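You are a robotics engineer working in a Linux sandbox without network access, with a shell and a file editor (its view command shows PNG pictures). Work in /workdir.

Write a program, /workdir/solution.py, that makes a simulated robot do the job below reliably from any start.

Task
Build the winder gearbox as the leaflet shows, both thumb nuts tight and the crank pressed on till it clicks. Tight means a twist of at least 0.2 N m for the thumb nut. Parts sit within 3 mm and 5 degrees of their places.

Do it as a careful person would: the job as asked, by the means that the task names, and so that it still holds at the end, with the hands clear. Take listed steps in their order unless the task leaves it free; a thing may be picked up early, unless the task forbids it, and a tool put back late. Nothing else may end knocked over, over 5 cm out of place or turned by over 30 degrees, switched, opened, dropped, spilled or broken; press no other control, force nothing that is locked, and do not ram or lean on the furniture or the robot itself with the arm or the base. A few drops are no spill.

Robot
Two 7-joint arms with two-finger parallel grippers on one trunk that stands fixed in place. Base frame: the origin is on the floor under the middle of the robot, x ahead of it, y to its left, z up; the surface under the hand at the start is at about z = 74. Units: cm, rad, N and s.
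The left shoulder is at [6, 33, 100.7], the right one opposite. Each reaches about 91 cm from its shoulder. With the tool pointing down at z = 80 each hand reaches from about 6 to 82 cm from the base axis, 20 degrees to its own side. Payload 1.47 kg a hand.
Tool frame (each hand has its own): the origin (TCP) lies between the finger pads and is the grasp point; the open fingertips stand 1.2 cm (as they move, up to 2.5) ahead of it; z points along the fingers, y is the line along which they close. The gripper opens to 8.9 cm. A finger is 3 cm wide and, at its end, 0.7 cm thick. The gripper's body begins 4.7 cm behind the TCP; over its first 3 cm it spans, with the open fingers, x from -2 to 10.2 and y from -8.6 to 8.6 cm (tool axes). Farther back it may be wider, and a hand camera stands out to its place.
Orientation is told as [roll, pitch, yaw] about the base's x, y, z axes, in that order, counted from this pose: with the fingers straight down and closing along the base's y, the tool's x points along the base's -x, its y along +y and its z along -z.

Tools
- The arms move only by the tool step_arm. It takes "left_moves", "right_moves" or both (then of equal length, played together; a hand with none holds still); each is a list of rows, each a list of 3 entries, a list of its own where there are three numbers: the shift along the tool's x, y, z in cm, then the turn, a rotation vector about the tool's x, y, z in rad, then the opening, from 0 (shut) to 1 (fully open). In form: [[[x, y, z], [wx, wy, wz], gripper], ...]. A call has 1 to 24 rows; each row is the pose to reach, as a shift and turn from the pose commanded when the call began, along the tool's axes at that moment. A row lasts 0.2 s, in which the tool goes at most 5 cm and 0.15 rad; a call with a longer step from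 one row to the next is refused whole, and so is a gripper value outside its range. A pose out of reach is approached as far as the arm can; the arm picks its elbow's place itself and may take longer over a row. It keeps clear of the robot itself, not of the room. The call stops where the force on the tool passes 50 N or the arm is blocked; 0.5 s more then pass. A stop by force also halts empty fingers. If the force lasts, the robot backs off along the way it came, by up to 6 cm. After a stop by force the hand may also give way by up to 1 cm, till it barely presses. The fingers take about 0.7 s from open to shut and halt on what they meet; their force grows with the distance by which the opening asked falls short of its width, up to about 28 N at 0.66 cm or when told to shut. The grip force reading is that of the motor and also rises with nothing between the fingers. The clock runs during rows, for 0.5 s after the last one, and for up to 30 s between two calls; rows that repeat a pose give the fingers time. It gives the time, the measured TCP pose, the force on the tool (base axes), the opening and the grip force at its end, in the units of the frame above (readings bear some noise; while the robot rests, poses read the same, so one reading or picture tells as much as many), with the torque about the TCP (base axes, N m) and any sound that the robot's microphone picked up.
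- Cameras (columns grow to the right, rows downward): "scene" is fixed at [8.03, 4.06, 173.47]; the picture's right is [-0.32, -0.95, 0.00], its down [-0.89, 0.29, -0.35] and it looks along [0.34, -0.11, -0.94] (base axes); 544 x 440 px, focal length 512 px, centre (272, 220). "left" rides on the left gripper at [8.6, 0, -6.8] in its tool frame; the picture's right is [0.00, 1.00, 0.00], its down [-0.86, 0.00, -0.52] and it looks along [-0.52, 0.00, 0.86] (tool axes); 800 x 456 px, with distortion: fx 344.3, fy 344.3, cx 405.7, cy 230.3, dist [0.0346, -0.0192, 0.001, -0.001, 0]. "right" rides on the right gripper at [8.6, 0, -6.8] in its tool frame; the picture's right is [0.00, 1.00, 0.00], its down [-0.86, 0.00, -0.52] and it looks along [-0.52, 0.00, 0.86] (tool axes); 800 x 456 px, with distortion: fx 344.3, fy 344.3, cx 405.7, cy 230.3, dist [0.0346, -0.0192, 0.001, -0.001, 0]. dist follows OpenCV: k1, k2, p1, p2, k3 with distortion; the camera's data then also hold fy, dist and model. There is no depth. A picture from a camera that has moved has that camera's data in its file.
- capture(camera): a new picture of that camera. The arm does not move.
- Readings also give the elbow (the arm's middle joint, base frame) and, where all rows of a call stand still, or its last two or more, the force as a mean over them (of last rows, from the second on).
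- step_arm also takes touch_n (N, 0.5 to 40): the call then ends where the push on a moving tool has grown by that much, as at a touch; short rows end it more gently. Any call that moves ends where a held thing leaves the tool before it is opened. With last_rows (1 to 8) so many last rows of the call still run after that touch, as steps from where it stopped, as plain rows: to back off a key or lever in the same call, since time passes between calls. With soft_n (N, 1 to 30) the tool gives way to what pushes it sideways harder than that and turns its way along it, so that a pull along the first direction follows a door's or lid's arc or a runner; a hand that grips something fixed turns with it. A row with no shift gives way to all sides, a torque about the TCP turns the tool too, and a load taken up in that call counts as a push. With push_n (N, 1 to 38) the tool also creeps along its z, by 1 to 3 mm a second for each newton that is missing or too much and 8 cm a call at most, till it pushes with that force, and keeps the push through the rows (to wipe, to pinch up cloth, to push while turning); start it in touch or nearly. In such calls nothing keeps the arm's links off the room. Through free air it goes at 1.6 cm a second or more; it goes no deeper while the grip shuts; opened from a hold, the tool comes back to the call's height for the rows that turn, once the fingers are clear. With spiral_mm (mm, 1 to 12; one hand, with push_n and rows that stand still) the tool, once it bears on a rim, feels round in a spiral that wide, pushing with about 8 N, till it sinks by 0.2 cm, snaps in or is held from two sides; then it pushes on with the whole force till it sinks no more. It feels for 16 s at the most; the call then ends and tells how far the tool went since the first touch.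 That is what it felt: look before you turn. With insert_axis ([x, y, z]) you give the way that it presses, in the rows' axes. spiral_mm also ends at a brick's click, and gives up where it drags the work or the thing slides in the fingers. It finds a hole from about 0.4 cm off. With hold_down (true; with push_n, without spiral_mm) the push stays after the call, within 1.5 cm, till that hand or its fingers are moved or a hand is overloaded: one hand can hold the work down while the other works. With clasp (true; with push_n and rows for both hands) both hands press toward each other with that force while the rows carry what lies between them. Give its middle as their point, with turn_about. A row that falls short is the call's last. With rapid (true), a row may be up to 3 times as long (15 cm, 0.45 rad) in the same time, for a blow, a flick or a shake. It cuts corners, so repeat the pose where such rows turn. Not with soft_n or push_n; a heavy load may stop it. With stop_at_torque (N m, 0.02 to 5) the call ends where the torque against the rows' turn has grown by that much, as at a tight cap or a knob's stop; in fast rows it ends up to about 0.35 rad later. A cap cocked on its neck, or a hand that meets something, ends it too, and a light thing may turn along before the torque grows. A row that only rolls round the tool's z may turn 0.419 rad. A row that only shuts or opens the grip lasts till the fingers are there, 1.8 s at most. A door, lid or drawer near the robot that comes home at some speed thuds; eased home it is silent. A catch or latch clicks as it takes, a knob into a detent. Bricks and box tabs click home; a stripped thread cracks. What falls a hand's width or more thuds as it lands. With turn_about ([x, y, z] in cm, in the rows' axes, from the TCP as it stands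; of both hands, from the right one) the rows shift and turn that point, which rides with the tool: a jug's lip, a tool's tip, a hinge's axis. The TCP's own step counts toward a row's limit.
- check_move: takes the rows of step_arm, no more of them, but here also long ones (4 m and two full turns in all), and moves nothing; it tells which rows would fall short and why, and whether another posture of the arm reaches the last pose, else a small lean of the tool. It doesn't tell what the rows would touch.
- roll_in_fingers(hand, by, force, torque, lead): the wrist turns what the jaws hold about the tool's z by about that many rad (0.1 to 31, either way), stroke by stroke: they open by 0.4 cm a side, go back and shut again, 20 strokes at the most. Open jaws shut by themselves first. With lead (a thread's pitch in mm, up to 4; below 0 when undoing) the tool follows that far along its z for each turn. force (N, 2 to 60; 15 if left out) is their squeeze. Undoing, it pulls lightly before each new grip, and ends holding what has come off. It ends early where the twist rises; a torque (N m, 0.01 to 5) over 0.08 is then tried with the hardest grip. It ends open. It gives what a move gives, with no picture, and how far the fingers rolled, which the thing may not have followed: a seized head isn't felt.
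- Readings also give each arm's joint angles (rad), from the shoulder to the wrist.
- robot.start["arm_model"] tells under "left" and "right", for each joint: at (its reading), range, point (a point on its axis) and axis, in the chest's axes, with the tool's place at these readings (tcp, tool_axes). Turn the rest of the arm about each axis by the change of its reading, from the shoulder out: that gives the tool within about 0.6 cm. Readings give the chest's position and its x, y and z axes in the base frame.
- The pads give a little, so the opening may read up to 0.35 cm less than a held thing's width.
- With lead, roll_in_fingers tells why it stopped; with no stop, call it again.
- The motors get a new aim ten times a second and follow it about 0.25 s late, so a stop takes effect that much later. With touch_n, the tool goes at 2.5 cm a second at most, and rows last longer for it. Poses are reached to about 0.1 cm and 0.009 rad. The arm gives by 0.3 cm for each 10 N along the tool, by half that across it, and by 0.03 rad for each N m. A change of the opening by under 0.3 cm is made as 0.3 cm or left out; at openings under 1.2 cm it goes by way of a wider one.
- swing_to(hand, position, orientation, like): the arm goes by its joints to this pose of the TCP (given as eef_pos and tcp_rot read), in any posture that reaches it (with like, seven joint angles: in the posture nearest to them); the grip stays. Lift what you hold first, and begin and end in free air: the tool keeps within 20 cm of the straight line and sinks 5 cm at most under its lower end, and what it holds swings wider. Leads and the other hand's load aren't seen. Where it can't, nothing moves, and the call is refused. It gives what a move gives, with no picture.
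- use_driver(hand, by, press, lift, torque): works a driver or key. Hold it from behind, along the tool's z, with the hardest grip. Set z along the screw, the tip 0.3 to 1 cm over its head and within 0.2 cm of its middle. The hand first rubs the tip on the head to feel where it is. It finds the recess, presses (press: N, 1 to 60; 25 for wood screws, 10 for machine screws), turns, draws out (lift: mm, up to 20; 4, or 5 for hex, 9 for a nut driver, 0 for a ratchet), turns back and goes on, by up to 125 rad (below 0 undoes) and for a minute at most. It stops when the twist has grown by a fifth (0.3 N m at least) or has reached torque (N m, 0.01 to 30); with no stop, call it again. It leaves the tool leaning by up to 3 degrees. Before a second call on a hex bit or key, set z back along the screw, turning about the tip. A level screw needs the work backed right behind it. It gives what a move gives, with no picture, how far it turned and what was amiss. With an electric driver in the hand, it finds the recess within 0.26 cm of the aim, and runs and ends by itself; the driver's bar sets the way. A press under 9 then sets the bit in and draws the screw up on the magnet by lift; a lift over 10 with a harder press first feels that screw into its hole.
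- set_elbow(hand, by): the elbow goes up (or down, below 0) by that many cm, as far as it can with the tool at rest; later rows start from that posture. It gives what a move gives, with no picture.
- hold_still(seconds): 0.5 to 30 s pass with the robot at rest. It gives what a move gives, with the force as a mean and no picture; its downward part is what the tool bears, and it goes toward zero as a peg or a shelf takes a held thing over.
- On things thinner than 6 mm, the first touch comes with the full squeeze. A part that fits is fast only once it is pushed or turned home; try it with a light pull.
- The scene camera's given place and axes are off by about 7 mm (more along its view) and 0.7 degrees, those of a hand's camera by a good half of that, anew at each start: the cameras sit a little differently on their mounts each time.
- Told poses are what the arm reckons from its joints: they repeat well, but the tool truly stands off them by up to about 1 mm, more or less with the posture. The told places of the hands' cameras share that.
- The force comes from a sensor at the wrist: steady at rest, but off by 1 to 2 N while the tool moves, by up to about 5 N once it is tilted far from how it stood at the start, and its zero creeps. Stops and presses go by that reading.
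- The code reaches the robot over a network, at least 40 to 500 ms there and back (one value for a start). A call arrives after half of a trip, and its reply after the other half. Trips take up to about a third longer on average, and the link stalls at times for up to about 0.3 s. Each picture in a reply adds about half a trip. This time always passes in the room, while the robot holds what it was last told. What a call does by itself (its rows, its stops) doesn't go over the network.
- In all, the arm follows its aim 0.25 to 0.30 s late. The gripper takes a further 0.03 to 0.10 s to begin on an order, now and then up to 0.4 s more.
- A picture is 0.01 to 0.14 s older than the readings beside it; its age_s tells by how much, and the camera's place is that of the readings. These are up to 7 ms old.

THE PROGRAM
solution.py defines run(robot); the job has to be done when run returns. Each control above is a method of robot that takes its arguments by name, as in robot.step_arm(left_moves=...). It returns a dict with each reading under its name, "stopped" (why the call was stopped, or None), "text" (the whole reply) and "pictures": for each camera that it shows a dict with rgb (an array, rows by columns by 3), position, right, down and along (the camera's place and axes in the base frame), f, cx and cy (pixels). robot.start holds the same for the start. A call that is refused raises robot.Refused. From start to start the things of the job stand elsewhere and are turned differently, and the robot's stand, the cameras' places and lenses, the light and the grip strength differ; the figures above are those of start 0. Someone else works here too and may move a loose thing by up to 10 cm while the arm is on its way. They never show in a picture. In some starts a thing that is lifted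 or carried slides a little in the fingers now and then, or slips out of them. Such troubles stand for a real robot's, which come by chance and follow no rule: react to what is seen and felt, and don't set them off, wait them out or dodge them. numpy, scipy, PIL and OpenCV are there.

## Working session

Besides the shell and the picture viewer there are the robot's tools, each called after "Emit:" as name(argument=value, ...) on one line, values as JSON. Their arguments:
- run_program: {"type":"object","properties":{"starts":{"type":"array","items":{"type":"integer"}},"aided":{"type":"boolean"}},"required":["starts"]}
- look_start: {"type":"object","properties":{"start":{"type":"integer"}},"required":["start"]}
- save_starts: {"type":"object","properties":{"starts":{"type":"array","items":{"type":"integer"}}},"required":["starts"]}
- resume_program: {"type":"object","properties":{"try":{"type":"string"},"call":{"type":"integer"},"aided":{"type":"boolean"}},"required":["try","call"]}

Start 0 reads:
time: 0.0
left_eef_pos: [44.08, 14.3, 103.29]
left_tcp_rot: [0.0, 0.0, 0.002]
left_wrist_force: [0.0, 0.0, 0.0]
left_moment: [0.0, 0.0, 0.0]
left_grip_width: 8.87
left_gripper_force: 0.1
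left_joint angles: [0.703, -0.188, -0.225, 2.049, -0.045, 1.278, -2.646]
left_elbow: [6.42, 34.2, 130.38]
right_eef_pos: [44.53, -31.64, 104.8]
right_tcp_rot: [0.0, 0.0, 0.0]
right_wrist_force: [0.0, 0.0, 0.0]
right_moment: [0.0, 0.0, 0.0]
right_grip_width: 8.87
right_gripper_force: 0.1
right_joint angles: [-0.942, -0.487, 0.787, 2.115, 0.344, 1.395, 2.861]
right_elbow: [2.9, -22.39, 128.29]
chest position: [0.0, 0.0, 100.69]
chest axes: [[1.0, 0.0, 0.0], [0.0, 1.0, 0.0], [0.0, 0.0, 1.0]]
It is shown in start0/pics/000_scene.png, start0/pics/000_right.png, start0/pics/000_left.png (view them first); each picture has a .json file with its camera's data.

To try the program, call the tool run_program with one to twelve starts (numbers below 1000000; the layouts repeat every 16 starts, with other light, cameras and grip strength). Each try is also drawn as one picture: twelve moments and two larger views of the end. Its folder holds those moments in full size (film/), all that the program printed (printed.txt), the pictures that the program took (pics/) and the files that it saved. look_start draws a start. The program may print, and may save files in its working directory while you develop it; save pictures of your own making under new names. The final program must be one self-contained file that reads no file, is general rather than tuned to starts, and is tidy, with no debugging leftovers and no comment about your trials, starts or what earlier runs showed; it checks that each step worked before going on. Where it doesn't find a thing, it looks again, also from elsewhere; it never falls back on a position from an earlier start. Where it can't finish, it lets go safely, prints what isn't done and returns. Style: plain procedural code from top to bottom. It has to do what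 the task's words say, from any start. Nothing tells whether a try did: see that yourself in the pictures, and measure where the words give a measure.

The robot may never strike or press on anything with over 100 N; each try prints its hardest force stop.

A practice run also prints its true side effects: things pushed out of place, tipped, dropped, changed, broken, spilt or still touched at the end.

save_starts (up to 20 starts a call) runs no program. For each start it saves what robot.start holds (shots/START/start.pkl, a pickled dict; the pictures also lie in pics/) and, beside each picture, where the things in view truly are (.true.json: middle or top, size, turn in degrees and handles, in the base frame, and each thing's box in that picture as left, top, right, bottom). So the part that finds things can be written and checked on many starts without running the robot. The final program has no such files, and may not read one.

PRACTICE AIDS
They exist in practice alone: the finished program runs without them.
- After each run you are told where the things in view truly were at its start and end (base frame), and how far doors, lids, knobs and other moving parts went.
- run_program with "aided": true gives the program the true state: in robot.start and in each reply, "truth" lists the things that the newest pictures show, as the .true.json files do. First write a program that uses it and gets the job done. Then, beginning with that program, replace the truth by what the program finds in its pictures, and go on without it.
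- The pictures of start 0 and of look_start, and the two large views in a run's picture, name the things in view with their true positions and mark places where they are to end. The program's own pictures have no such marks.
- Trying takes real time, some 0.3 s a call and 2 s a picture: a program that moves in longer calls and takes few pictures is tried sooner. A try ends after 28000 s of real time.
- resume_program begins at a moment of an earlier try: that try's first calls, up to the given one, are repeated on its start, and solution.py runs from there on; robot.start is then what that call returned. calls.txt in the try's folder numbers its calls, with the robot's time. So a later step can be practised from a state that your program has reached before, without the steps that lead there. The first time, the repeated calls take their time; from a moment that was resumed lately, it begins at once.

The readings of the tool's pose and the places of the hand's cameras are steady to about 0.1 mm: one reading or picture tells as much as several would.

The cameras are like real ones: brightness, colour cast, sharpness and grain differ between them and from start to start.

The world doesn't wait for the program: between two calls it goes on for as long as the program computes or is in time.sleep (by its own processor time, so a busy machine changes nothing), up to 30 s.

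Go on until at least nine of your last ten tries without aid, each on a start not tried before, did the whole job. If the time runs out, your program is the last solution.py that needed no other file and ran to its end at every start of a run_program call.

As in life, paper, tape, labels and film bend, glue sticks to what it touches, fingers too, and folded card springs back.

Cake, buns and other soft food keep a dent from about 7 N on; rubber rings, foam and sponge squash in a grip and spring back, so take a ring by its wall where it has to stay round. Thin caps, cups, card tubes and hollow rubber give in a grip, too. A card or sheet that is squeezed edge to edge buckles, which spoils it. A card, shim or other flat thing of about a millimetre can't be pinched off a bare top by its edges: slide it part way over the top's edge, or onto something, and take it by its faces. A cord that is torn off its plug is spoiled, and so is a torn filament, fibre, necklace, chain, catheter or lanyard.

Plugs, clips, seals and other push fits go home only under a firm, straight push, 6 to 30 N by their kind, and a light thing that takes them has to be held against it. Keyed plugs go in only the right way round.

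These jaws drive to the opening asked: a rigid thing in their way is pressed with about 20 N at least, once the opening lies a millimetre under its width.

```bash
cd /workdir; ls -laR . | head -50; for f in start0/pics/*.json; do echo $f; cat $f; echo; done; nproc; free -g; python3 -c "import cv2, scipy, numpy; print(cv2.__version__, scipy.__version__, numpy.__version__)"
```

```text
.:
total 16
drwxr-xr-x  4 agent agent 4096 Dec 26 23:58 .
drwxr-xr-x 22 root  root  4096 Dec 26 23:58 ..
drwxr-xr-x  2 agent agent 4096 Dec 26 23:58 pics
drwxr-xr-x  3 agent agent 4096 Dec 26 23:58 start0

./pics:
total 8
drwxr-xr-x 2 agent agent 4096 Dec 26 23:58 .
drwxr-xr-x 4 agent agent 4096 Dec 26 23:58 ..

./start0:
total 12
drwxr-xr-x 3 agent agent 4096 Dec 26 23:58 .
drwxr-xr-x 4 agent agent 4096 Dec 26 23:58 ..
drwxr-xr-x 2 agent agent 4096 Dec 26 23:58 pics

./start0/pics:
total 1332
drwxr-xr-x 2 agent agent   4096 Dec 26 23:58 .
drwxr-xr-x 3 agent agent   4096 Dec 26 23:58 ..
-rw-r--r-- 1 agent agent    268 Jan  1  1970 000_left.json
-rw-r--r-- 1 agent agent 521175 Jan  1  1970 000_left.png
-rw-r--r-- 1 agent agent    269 Jan  1  1970 000_right.json
-rw-r--r-- 1 agent agent 442306 Jan  1  1970 000_right.png
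-rw-r--r-- 1 agent agent    193 Jan  1  1970 000_scene.json
-rw-r--r-- 1 agent agent 376463 Jan  1  1970 000_scene.png
start0/pics/000_left.json
{"position": [35.34, 14.25, 110.02], "right": [-0.0016, 1.0, -0.0], "down": [0.8562, 0.0014, 0.5166], "along": [0.5166, 0.0008, -0.8562], "f": 344.3, "cx": 405.7, "cy": 230.3, "fy": 344.3, "dist": [0.0346, -0.0192, 0.001, -0.001, 0], "model": "radial", "age_s": 0.015}
start0/pics/000_right.json
{"position": [35.79, -31.61, 111.59], "right": [0.0001, 1.0, -0.0004], "down": [0.8566, 0.0001, 0.516], "along": [0.516, -0.0003, -0.8566], "f": 344.3, "cx": 405.7, "cy": 230.3, "fy": 344.3, "dist": [0.0346, -0.0192, 0.001, -0.001, 0], "model": "radial", "age_s": 0.02}
start0/pics/000_scene.json
{"position": [8.03, 4.06, 173.47], "right": [-0.3153, -0.949, 0.0], "down": [-0.8873, 0.2948, -0.3547], "along": [0.3366, -0.1118, -0.935], "f": 512.4, "cx": 272.0, "cy": 220.0, "age_s": 0.046}
2
               total        used        free      shared  buff/cache   available
Mem:               3           0           3           0           0           3
Swap:              0           0           0
4.12.0 1.16.1 2.3.5
```

View /workdir/start0/pics/000_scene.png

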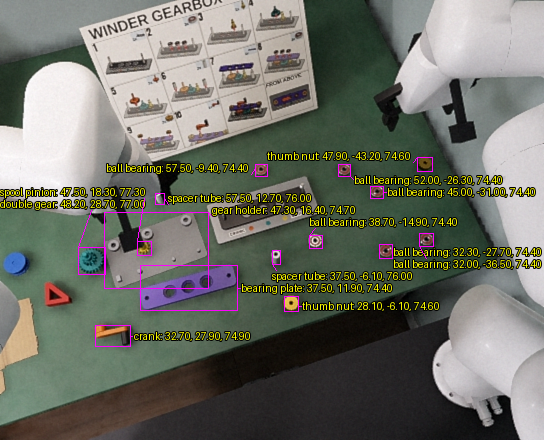

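View /workdir/start0/pics/000_right.png

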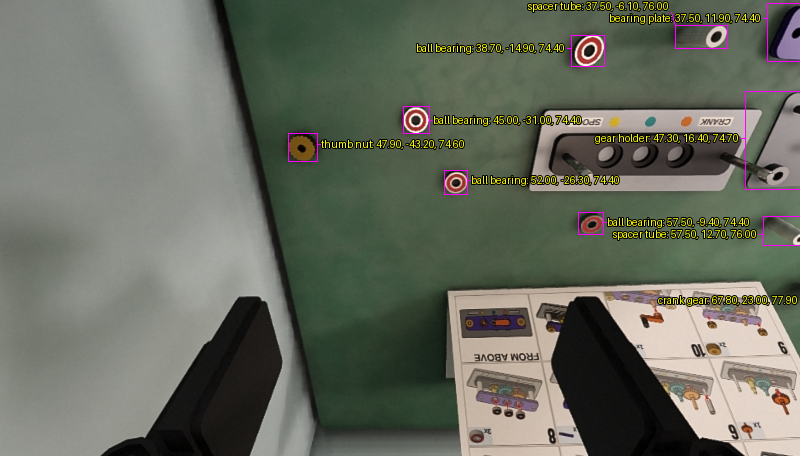

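View /workdir/start0/pics/000_left.png

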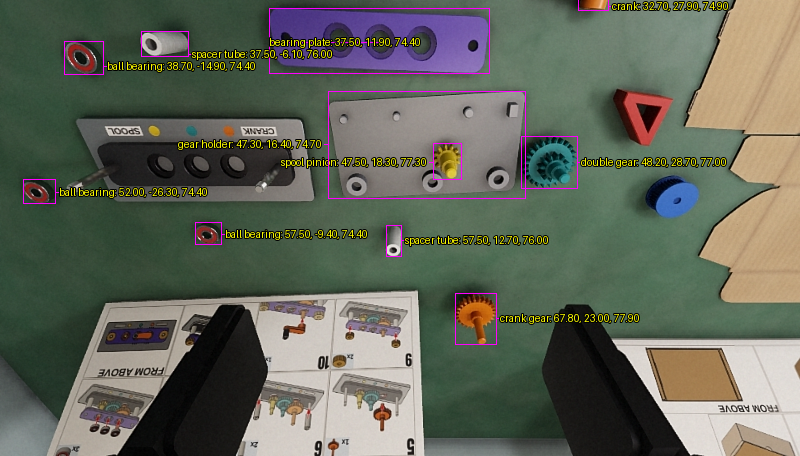

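Emit:
save_starts(starts=[0,1,2,3,4,5,6,7,8,9,10,11,12,13,14,15])

```text
shots/0: start.pkl, pics/000_scene.true.json, pics/000_right.true.json, pics/000_left.true.json
shots/1: start.pkl, pics/000_scene.true.json, pics/000_right.true.json, pics/000_left.true.json
shots/2: start.pkl, pics/000_scene.true.json, pics/000_right.true.json, pics/000_left.true.json
shots/3: start.pkl, pics/000_scene.true.json, pics/000_right.true.json, pics/000_left.true.json
shots/4: start.pkl, pics/000_scene.true.json, pics/000_right.true.json, pics/000_left.true.json
shots/5: start.pkl, pics/000_scene.true.json, pics/000_right.true.json, pics/000_left.true.json
shots/6: start.pkl, pics/000_scene.true.json, pics/000_right.true.json, pics/000_left.true.json
shots/7: start.pkl, pics/000_scene.true.json, pics/000_right.true.json, pics/000_left.true.json
shots/8: start.pkl, pics/000_scene.true.json, pics/000_right.true.json, pics/000_left.true.json
shots/9: start.pkl, pics/000_scene.true.json, pics/000_right.true.json, pics/000_left.true.json
shots/10: start.pkl, pics/000_scene.true.json, pics/000_right.true.json, pics/000_left.true.json
shots/11: start.pkl, pics/000_scene.true.json, pics/000_right.true.json, pics/000_left.true.json
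shots/12: start.pkl, pics/000_scene.true.json, pics/000_right.true.json, pics/000_left.true.json
shots/13: start.pkl, pics/000_scene.true.json, pics/000_right.true.json, pics/000_left.true.json
shots/14: start.pkl, pics/000_scene.true.json, pics/000_right.true.json, pics/000_left.true.json
shots/15: start.pkl, pics/000_scene.true.json, pics/000_right.true.json, pics/000_left.true.json
```

```bash
cd /workdir; ls -R shots | head -40; ls pics | head; cat shots/0/pics/*.true.json | head -150
```

```text
shots:
0
1
10
11
12
13
14
15
2
3
4
5
6
7
8
9

shots/0:
pics
start.pkl

shots/0/pics:
000_left.json
000_left.png
000_left.true.json
000_right.json
000_right.png
000_right.true.json
000_scene.json
000_scene.png
000_scene.true.json

shots/1:
pics
start.pkl

shots/1/pics:
000_left.json
000_left.png
{"time_s": 0.0, "things": [{"name": "crank gear", "centre": [67.8, 23.0, 77.9], "size": [5.2, 5.2, 7.9], "yaw": 9.0, "tilt": 0, "foot_top_z": [74.0, 81.9], "box": [455, 293, 496, 344]}, {"name": "double gear", "centre": [48.2, 28.7, 77.0], "size": [5.2, 5.2, 6.1], "yaw": 162.0, "tilt": 0, "foot_top_z": [74.0, 80.1], "box": [521, 136, 577, 188]}, {"name": "spool pinion", "centre": [47.5, 18.3, 77.3], "size": [2.7, 2.7, 6.1], "yaw": -5.0, "tilt": 0, "foot_top_z": [74.3, 80.4], "box": [433, 143, 461, 179]}, {"name": "ball bearing", "centre": [32.3, -27.7, 74.4], "size": [2.6, 2.6, 0.8], "yaw": 153.0, "tilt": 0, "foot_top_z": [74.0, 74.8]}, {"name": "ball bearing", "centre": [38.7, -14.9, 74.4], "size": [2.6, 2.6, 0.8], "yaw": 76.0, "tilt": 0, "foot_top_z": [74.0, 74.8], "box": [64, 41, 103, 74]}, {"name": "ball bearing", "centre": [32.0, -36.5, 74.4], "size": [2.6, 2.6, 0.8], "yaw": 152.0, "tilt": 0, "foot_top_z": [74.0, 74.8]}, {"name": "ball bearing", "centre": [45.0, -31.0, 74.4], "size":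 [2.6, 2.6, 0.8], "yaw": 55.0, "tilt": 0, "foot_top_z": [74.0, 74.8]}, {"name": "ball bearing", "centre": [52.0, -26.3, 74.4], "size": [2.6, 2.6, 0.8], "yaw": -136.0, "tilt": 0, "foot_top_z": [74.0, 74.8], "box": [23, 179, 55, 203]}, {"name": "ball bearing", "centre": [57.5, -9.4, 74.4], "size": [2.6, 2.6, 0.8], "yaw": -51.0, "tilt": 0, "foot_top_z": [74.0, 74.8], "box": [195, 222, 221, 244]}, {"name": "bearing plate", "centre": [37.5, 11.9, 74.4], "size": [18.8, 4.4, 0.9], "yaw": -92.0, "tilt": 0, "foot_top_z": [74.0, 74.9], "box": [269, 8, 489, 73]}, {"name": "spacer tube", "centre": [37.5, -6.1, 76.0], "size": [1.6, 1.6, 4.0], "yaw": 173.0, "tilt": 0, "foot_top_z": [74.0, 78.0], "box": [141, 31, 188, 56]}, {"name": "spacer tube", "centre": [57.5, 12.7, 76.0], "size": [1.6, 1.6, 4.0], "yaw": 134.0, "tilt": 0, "foot_top_z": [74.0, 78.0], "box": [386, 225, 401, 256]}, {"name": "thumb nut", "centre": [28.1, -6.1, 74.6], "size": [2.7, 2.7, 1.2], "yaw": -164.0, "tilt": 0, "foot_top_z": [74.0, 75.2]}, {"name": "thumb nut", "centre": [47.9, -43.2, 74.6], "size": [2.7, 2.7, 1.2], "yaw": -137.0, "tilt": 0, "foot_top_z": [74.0, 75.2]}, {"name": "crank", "centre": [32.7, 27.9, 74.9], "size": [6.0, 2.0, 4.6], "yaw": -94.0, "tilt": 90, "foot_top_z": [73.7, 76.0], "box": [578, -5, 608, 10]}, {"name": "gear holder", "centre": [47.3, 16.4, 74.7], "size": [19.2, 10.5, 1.5], "yaw": -87.0, "tilt": 0, "foot_top_z": [74.0, 75.5], "box": [328, 91, 525, 198]}]}{"time_s": 0.0, "things": [{"name": "crank gear", "centre": [67.8, 23.0, 77.9], "size": [5.2, 5.2, 7.9], "yaw": 9.0, "tilt": 0, "foot_top_z": [74.0, 81.9], "box": [801, 284, 817, 318]}, {"name": "double gear", "centre": [48.2, 28.7, 77.0], "size": [5.2, 5.2, 6.1], "yaw": 162.0, "tilt": 0, "foot_top_z": [74.0, 80.1]}, {"name": "spool pinion",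 "centre": [47.5, 18.3, 77.3], "size": [2.7, 2.7, 6.1], "yaw": -5.0, "tilt": 0, "foot_top_z": [74.3, 80.4]}, {"name": "ball bearing", "centre": [32.3, -27.7, 74.4], "size": [2.6, 2.6, 0.8], "yaw": 153.0, "tilt": 0, "foot_top_z": [74.0, 74.8]}, {"name": "ball bearing", "centre": [38.7, -14.9, 74.4], "size": [2.6, 2.6, 0.8], "yaw": 76.0, "tilt": 0, "foot_top_z": [74.0, 74.8], "box": [571, 35, 604, 66]}, {"name": "ball bearing", "centre": [32.0, -36.5, 74.4], "size": [2.6, 2.6, 0.8], "yaw": 152.0, "tilt": 0, "foot_top_z": [74.0, 74.8]}, {"name": "ball bearing", "centre": [45.0, -31.0, 74.4], "size": [2.6, 2.6, 0.8], "yaw": 55.0, "tilt": 0, "foot_top_z": [74.0, 74.8], "box": [403, 106, 429, 133]}, {"name": "ball bearing", "centre": [52.0, -26.3, 74.4], "size": [2.6, 2.6, 0.8], "yaw": -136.0, "tilt": 0, "foot_top_z": [74.0, 74.8], "box": [444, 170, 467, 194]}, {"name": "ball bearing", "centre": [57.5, -9.4, 74.4], "size": [2.6, 2.6, 0.8], "yaw": -51.0, "tilt": 0, "foot_top_z": [74.0, 74.8], "box": [578, 212, 603, 234]}, {"name": "bearing plate", "centre": [37.5, 11.9, 74.4], "size": [18.8, 4.4, 0.9], "yaw": -92.0, "tilt": 0, "foot_top_z": [74.0, 74.9], "box": [767, 3, 814, 61]}, {"name": "spacer tube", "centre": [37.5, -6.1, 76.0], "size": [1.6, 1.6, 4.0], "yaw": 173.0, "tilt": 0, "foot_top_z": [74.0, 78.0], "box": [675, 25, 727, 48]}, {"name": "spacer tube", "centre": [57.5, 12.7, 76.0], "size": [1.6, 1.6, 4.0], "yaw": 134.0, "tilt": 0, "foot_top_z": [74.0, 78.0], "box": [763, 216, 809, 245]}, {"name": "thumb nut", "centre": [28.1, -6.1, 74.6], "size": [2.7, 2.7, 1.2], "yaw": -164.0, "tilt": 0, "foot_top_z": [74.0, 75.2]}, {"name": "thumb nut", "centre": [47.9, -43.2, 74.6], "size": [2.7, 2.7, 1.2], "yaw": -137.0, "tilt": 0, "foot_top_z": [74.0, 75.2], "box": [288, 133, 317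, 161]}, {"name": "crank", "centre": [32.7, 27.9, 74.9], "size": [6.0, 2.0, 4.6], "yaw": -94.0, "tilt": 90, "foot_top_z": [73.7, 76.0]}, {"name": "gear holder", "centre": [47.3, 16.4, 74.7], "size": [19.2, 10.5, 1.5], "yaw": -87.0, "tilt": 0, "foot_top_z": [74.0, 75.5], "box": [745, 91, 817, 189]}]}{"time_s": 0.0, "things": [{"name": "crank gear", "centre": [67.8, 23.0, 77.9], "size": [5.2, 5.2, 7.9], "yaw": 9.0, "tilt": 0, "foot_top_z": [74.0, 81.9]}, {"name": "double gear", "centre": [48.2, 28.7, 77.0], "size": [5.2, 5.2, 6.1], "yaw": 162.0, "tilt": 0, "foot_top_z": [74.0, 80.1], "box": [78, 247, 105, 274]}, {"name": "spool pinion", "centre": [47.5, 18.3, 77.3], "size": [2.7, 2.7, 6.1], "yaw": -5.0, "tilt": 0, "foot_top_z": [74.3, 80.4], "box": [137, 241, 151, 255]}, {"name": "ball bearing", "centre": [32.3, -27.7, 74.4], "size": [2.6, 2.6, 0.8], "yaw": 153.0, "tilt": 0, "foot_top_z": [74.0, 74.8], "box": [379, 244, 392, 258]}, {"name": "ball bearing", "centre": [38.7, -14.9, 74.4], "size": [2.6, 2.6, 0.8], "yaw": 76.0, "tilt": 0, "foot_top_z": [74.0, 74.8], "box": [309, 235, 322, 248]}, {"name": "ball bearing", "centre": [32.0, -36.5, 74.4], "size": [2.6, 2.6, 0.8], "yaw": 152.0, "tilt": 0, "foot_top_z": [74.0, 74.8], "box": [419, 233, 433, 246]}, {"name": "ball bearing", "centre": [45.0, -31.0, 74.4], "size": [2.6, 2.6, 0.8], "yaw": 55.0, "tilt": 0, "foot_top_z": [74.0, 74.8], "box": [370, 186, 383, 198]}, {"name": "ball bearing", "centre": [52.0, -26.3, 74.4], "size": [2.6, 2.6, 0.8], "yaw": -136.0, "tilt": 0, "foot_top_z": [74.0, 74.8], "box": [338, 164, 350, 176]}, {"name": "ball bearing", "centre": [57.5, -9.4, 74.4], "size": [2.6, 2.6, 0.8], "yaw": -51.0, "tilt": 0, "foot_top_z": [74.0, 74.8], "box": [255, 164, 267, 176]}, {"name": "bearing plate", "centre": [37.5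, 11.9, 74.4], "size": [18.8, 4.4, 0.9], "yaw": -92.0, "tilt": 0, "foot_top_z": [74.0, 74.9], "box": [140, 265, 237, 310]}, {"name": "spacer tube", "centre": [37.5, -6.1, 76.0], "size": [1.6, 1.6, 4.0], "yaw": 173.0, "tilt": 0, "foot_top_z": [74.0, 78.0], "box": [272, 250, 280, 264]}, {"name": "spacer tube", "centre": [57.5, 12.7, 76.0], "size": [1.6, 1.6, 4.0], "yaw": 134.0, "tilt": 0, "foot_top_z": [74.0, 78.0], "box": [155, 193, 164, 204]}, {"name": "thumb nut", "centre": [28.1, -6.1, 74.6], "size": [2.7, 2.7, 1.2], "yaw": -164.0, "tilt": 0, "foot_top_z": [74.0, 75.2], "box": [284, 296, 298, 311]}, {"name": "thumb nut", "centre": [47.9, -43.2, 74.6], "size": [2.7, 2.7, 1.2], "yaw": -137.0, "tilt": 0, "foot_top_z": [74.0, 75.2], "box": [417, 157, 432, 171]}, {"name": "crank", "centre": [32.7, 27.9, 74.9], "size": [6.0, 2.0, 4.6], "yaw": -94.0, "tilt": 90, "foot_top_z": [73.7, 76.0], "box": [95, 325, 130, 346]}, {"name": "gear holder", "centre": [47.3, 16.4, 74.7], "size": [19.2, 10.5, 1.5], "yaw": -87.0, "tilt": 0, "foot_top_z": [74.0, 75.5], "box": [104, 212, 208, 288]}]}
```

```bash
cd /workdir; mkdir -p work; cat > work/a.py <<'E'
import json,pickle,cv2,numpy as np
for s in range(16):
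    t=json.load(open(f'shots/{s}/pics/000_scene.true.json'))
    print('--',s, [k for k in t if k not in('things',)])
    for th in t['things']:
        print('  ',th['name'],th['centre'],th['yaw'],th['tilt'],th['foot_top_z'], {k:v for k,v in th.items() if k not in ('name','centre','yaw','tilt','foot_top_z','size','box')} or '') if s in(1,2,3) else None
ims=[cv2.imread(f'shots/{s}/pics/000_scene.png') for s in range(16)]
for k in range(4):
    m=np.vstack([np.hstack(ims[4*k:4*k+2]),np.hstack(ims[4*k+2:4*k+4])])
    cv2.imwrite(f'work/sc{k}.png',cv2.resize(m,None,fx=1.5,fy=1.5,interpolation=cv2.INTER_CUBIC))
d=pickle.load(open('shots/0/start.pkl','rb'))
for k,v in d.items():
    if k!='pictures': print(k,v)
print({k:{a:(b if a!='rgb' else b.shape) for a,b in v.items()} for k,v in d['pictures'].items()})
E
python3 work/a.py
```

```text
-- 0 ['time_s']
-- 1 ['time_s']
   crank gear [65.0, 17.5, 77.9] -100.0 0 [74.0, 81.9] 
   double gear [62.1, 9.5, 77.4] -85.0 0 [74.4, 80.5] 
   spool pinion [74.2, 16.7, 77.0] -128.0 0 [74.0, 80.1] 
   ball bearing [45.7, -18.0, 74.4] 39.0 0 [74.0, 74.8] 
   ball bearing [70.8, -26.0, 74.4] -157.0 0 [74.0, 74.8] 
   ball bearing [52.4, -37.7, 74.4] 42.0 0 [74.0, 74.8] 
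   ball bearing [48.4, -30.1, 74.4] 154.0 0 [74.0, 74.8] 
   ball bearing [50.0, -23.7, 74.4] 113.0 0 [74.0, 74.8] 
   ball bearing [44.3, -38.8, 74.4] 11.0 0 [74.0, 74.8] 
   bearing plate [47.7, 10.0, 74.4] -91.0 0 [74.0, 74.9] 
   spacer tube [37.2, -11.2, 76.0] 61.0 0 [74.0, 78.0] 
   spacer tube [67.5, -2.8, 76.0] -121.0 0 [74.0, 78.0] 
   thumb nut [38.3, -20.3, 74.6] -43.0 0 [74.0, 75.2] 
   thumb nut [62.4, -47.0, 74.6] -131.0 0 [74.0, 75.2] 
   crank [46.8, -6.4, 74.9] -98.0 90 [73.7, 76.0] 
   gear holder [58.2, 16.9, 74.7] -85.0 0 [74.0, 75.5] 
-- 2 ['time_s']
   crank gear [67.2, -0.9, 77.9] 98.0 0 [74.0, 81.9] 
   double gear [39.1, -11.7, 77.0] -70.0 0 [74.0, 80.1] 
   spool pinion [77.5, 14.6, 77.0] 176.0 0 [74.0, 80.1] 
   ball bearing [71.8, -43.0, 74.4] 95.0 0 [74.0, 74.8] 
   ball bearing [59.4, -53.5, 74.4] -38.0 0 [74.0, 74.8] 
   ball bearing [56.8, -43.2, 74.4] 177.0 0 [74.0, 74.8] 
   ball bearing [47.9, -54.1, 74.4] 16.0 0 [74.0, 74.8] 
   ball bearing [46.7, -42.1, 74.4] -46.0 0 [74.0, 74.8] 
   ball bearing [66.7, -23.2, 74.4] -157.0 0 [74.0, 74.8] 
   bearing plate [48.7, 3.4, 74.4] -90.0 0 [74.0, 74.9] 
   spacer tube [67.8, -17.2, 76.0] -149.0 0 [74.0, 78.0] 
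   spacer tube [69.3, 14.0, 76.0] -86.0 0 [74.0, 78.0] 
   thumb nut [38.2, -22.5, 74.6] 168.0 0 [74.0, 75.2] 
   thumb nut [55.4, -35.6, 74.6] -93.0 0 [74.0, 75.2] 
   crank [40.8, -2.2, 74.9] 53.0 90 [73.7, 76.0] 
   gear holder [59.3, 7.9, 74.7] -90.0 0 [74.0, 75.5] 
-- 3 ['time_s']
   crank gear [55.7, 22.0, 78.2] 23.0 0 [74.3, 82.2] 
   double gear [47.2, -10.1, 77.0] -170.0 0 [74.0, 80.1] 
   spool pinion [44.7, 23.0, 77.0] -168.0 0 [74.0, 80.1] 
   ball bearing [50.3, -23.6, 74.4] -36.0 0 [74.0, 74.8] 
   ball bearing [63.0, -21.4, 74.4] 175.0 0 [74.0, 74.8] 
   ball bearing [55.4, -34.5, 74.4] 64.0 0 [74.0, 74.8] 
   ball bearing [43.7, -22.4, 74.4] -2.0 0 [74.0, 74.8] 
   ball bearing [73.8, -34.3, 74.4] -84.0 0 [74.0, 74.8] 
   ball bearing [60.8, -32.8, 74.4] 64.0 0 [74.0, 74.8] 
   bearing plate [44.4, 9.3, 74.4] -78.0 0 [74.0, 74.9] 
   spacer tube [72.7, 20.9, 76.0] -50.0 0 [74.0, 78.0] 
   spacer tube [59.3, 34.1, 76.0] 82.0 0 [74.0, 78.0] 
   thumb nut [71.6, -5.7, 74.6] 51.0 0 [74.0, 75.2] 
   thumb nut [45.8, -33.3, 74.6] -127.0 0 [74.0, 75.2] 
   crank [45.9, 30.6, 74.9] -92.0 90 [73.7, 76.0] 
   gear holder [60.2, 15.8, 74.7] -88.0 0 [74.0, 75.5] 
-- 4 ['time_s']
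-- 5 ['time_s']
-- 6 ['time_s']
-- 7 ['time_s']
-- 8 ['time_s']
-- 9 ['time_s']
-- 10 ['time_s']
-- 11 ['time_s']
-- 12 ['time_s']
-- 13 ['time_s']
-- 14 ['time_s']
-- 15 ['time_s']
stopped None
text time: 0.0
left_eef_pos: [44.08, 14.3, 103.29]
left_tcp_rot: [0.0, 0.0, 0.002]
left_wrist_force: [0.0, 0.0, 0.0]
left_moment: [0.0, 0.0, 0.0]
left_grip_width: 8.87
left_gripper_force: 0.1
left_joint angles: [0.703, -0.188, -0.225, 2.049, -0.045, 1.278, -2.646]
left_elbow: [6.42, 34.2, 130.38]
right_eef_pos: [44.53, -31.64, 104.8]
right_tcp_rot: [0.0, 0.0, 0.0]
right_wrist_force: [0.0, 0.0, 0.0]
right_moment: [0.0, 0.0, 0.0]
right_grip_width: 8.87
right_gripper_force: 0.1
right_joint angles: [-0.942, -0.487, 0.787, 2.115, 0.344, 1.395, 2.861]
right_elbow: [2.9, -22.39, 128.29]
chest position: [0.0, 0.0, 100.69]
chest axes: [[1.0, 0.0, 0.0], [0.0, 1.0, 0.0], [0.0, 0.0, 1.0]]
time 0.0
left_eef_pos [44.08, 14.3, 103.29]
left_tcp_rot [0.0, 0.0, 0.002]
left_wrist_force [0.0, 0.0, 0.0]
left_moment [0.0, 0.0, 0.0]
left_grip_width 8.87
left_gripper_force 0.1
left_joint angles [0.703, -0.188, -0.225, 2.049, -0.045, 1.278, -2.646]
left_elbow [6.42, 34.2, 130.38]
right_eef_pos [44.53, -31.64, 104.8]
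right_tcp_rot [0.0, 0.0, 0.0]
right_wrist_force [0.0, 0.0, 0.0]
right_moment [0.0, 0.0, 0.0]
right_grip_width 8.87
right_gripper_force 0.1
right_joint angles [-0.942, -0.487, 0.787, 2.115, 0.344, 1.395, 2.861]
right_elbow [2.9, -22.39, 128.29]
chest position [0.0, 0.0, 100.69]
chest axes [[1.0, 0.0, 0.0], [0.0, 1.0, 0.0], [0.0, 0.0, 1.0]]
arm_model {'left': {'at': [0.70354, -0.18937, -0.22567, 2.04849, -0.04451, 1.27828, -2.64522], 'range': [[-3.05433, 3.05433], [-2.02458, 2.05949], [-3.05433, 3.05433], [-0.05236, 3.15905], [-3.05433, 3.05433], [-1.65806, 3.10669], [-3.05433, 3.05433]], 'point': [[6.0, 33.0, 0.0], [6.0, 33.0, 0.0], [1.8, 36.57, 28.78], [6.39, 34.21, 29.74], [37.38, 17.89, 27.27], [37.38, 17.89, 27.27], [44.07, 14.29, 17.57]], 'axis': [[0.0, 0.0, -1.0], [0.6469, 0.7626, 0.0], [0.1435, -0.1217, -0.9821], [0.4629, 0.8854, -0.0421], [-0.8428, 0.4544, 0.2886], [0.4747, 0.8802, 0.0005], [-0.0001, -0.0005, 1.0]], 'slides': [False, False, False, False, False, False, False], 'tcp': [44.07, 14.29, 2.59], 'tool_axes': [[-1.0, -0.0018, -0.0001], [-0.0018, 1.0, 0.0005], [0.0001, 0.0005, -1.0]]}, 'right': {'at': [-0.943, -0.48712, 0.78732, 2.11604, 0.34313, 1.39452, 2.86112], 'range': [[-3.05433, 3.05433], [-2.02458, 2.05949], [-3.05433, 3.05433], [-0.05236, 3.15905], [-3.05433, 3.05433], [-1.65806, 3.10669], [-3.05433, 3.05433]], 'point': [[6.0, -33.0, 0.0], [6.0, -33.0, 0.0], [-2.06, -21.9, 25.89], [2.88, -22.37, 27.63], [37.24, -29.53, 28.78], [37.24, -29.53, 28.78], [44.53, -31.64, 19.08]], 'axis': [[0.0, 0.0, 1.0], [0.8093, 0.5874, 0.0], [-0.2749, 0.3788, 0.8837], [0.2033, 0.9212, -0.3316], [0.946, -0.2722, -0.176], [0.2764, 0.961, -0.0004], [-0.0007, -0.0003, -1.0]], 'slides': [False, False, False, False, False, False, False], 'tcp': [44.52, -31.64, 4.1], 'tool_axes':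 [[-1.0, -0.0004, 0.0007], [-0.0004, 1.0, -0.0003], [-0.0007, -0.0003, -1.0]]}}
{'scene': {'position': array([  8.03,   4.06, 173.47]), 'right': array([-0.3153, -0.949 ,  0.    ]), 'down': array([-0.8873,  0.2948, -0.3547]), 'along': array([ 0.3366, -0.1118, -0.935 ]), 'f': 512.4, 'cx': 272.0, 'cy': 220.0, 'age_s': 0.046, 'rgb': (440, 544, 3)}, 'right': {'position': array([ 35.79, -31.61, 111.59]), 'right': array([ 1.e-04,  1.e+00, -4.e-04]), 'down': array([8.566e-01, 1.000e-04, 5.160e-01]), 'along': array([ 5.160e-01, -3.000e-04, -8.566e-01]), 'f': 344.3, 'cx': 405.7, 'cy': 230.3, 'fy': 344.3, 'dist': array([ 0.0346, -0.0192,  0.001 , -0.001 ,  0.    ]), 'model': 'radial', 'age_s': 0.02, 'rgb': (456, 800, 3)}, 'left': {'position': array([ 35.34,  14.25, 110.02]), 'right': array([-0.0016,  1.    , -0.    ]), 'down': array([0.8562, 0.0014, 0.5166]), 'along': array([ 5.166e-01,  8.000e-04, -8.562e-01]), 'f': 344.3, 'cx': 405.7, 'cy': 230.3, 'fy': 344.3, 'dist': array([ 0.0346, -0.0192,  0.001 , -0.001 ,  0.    ]), 'model': 'radial', 'age_s': 0.015, 'rgb': (456, 800, 3)}}
```

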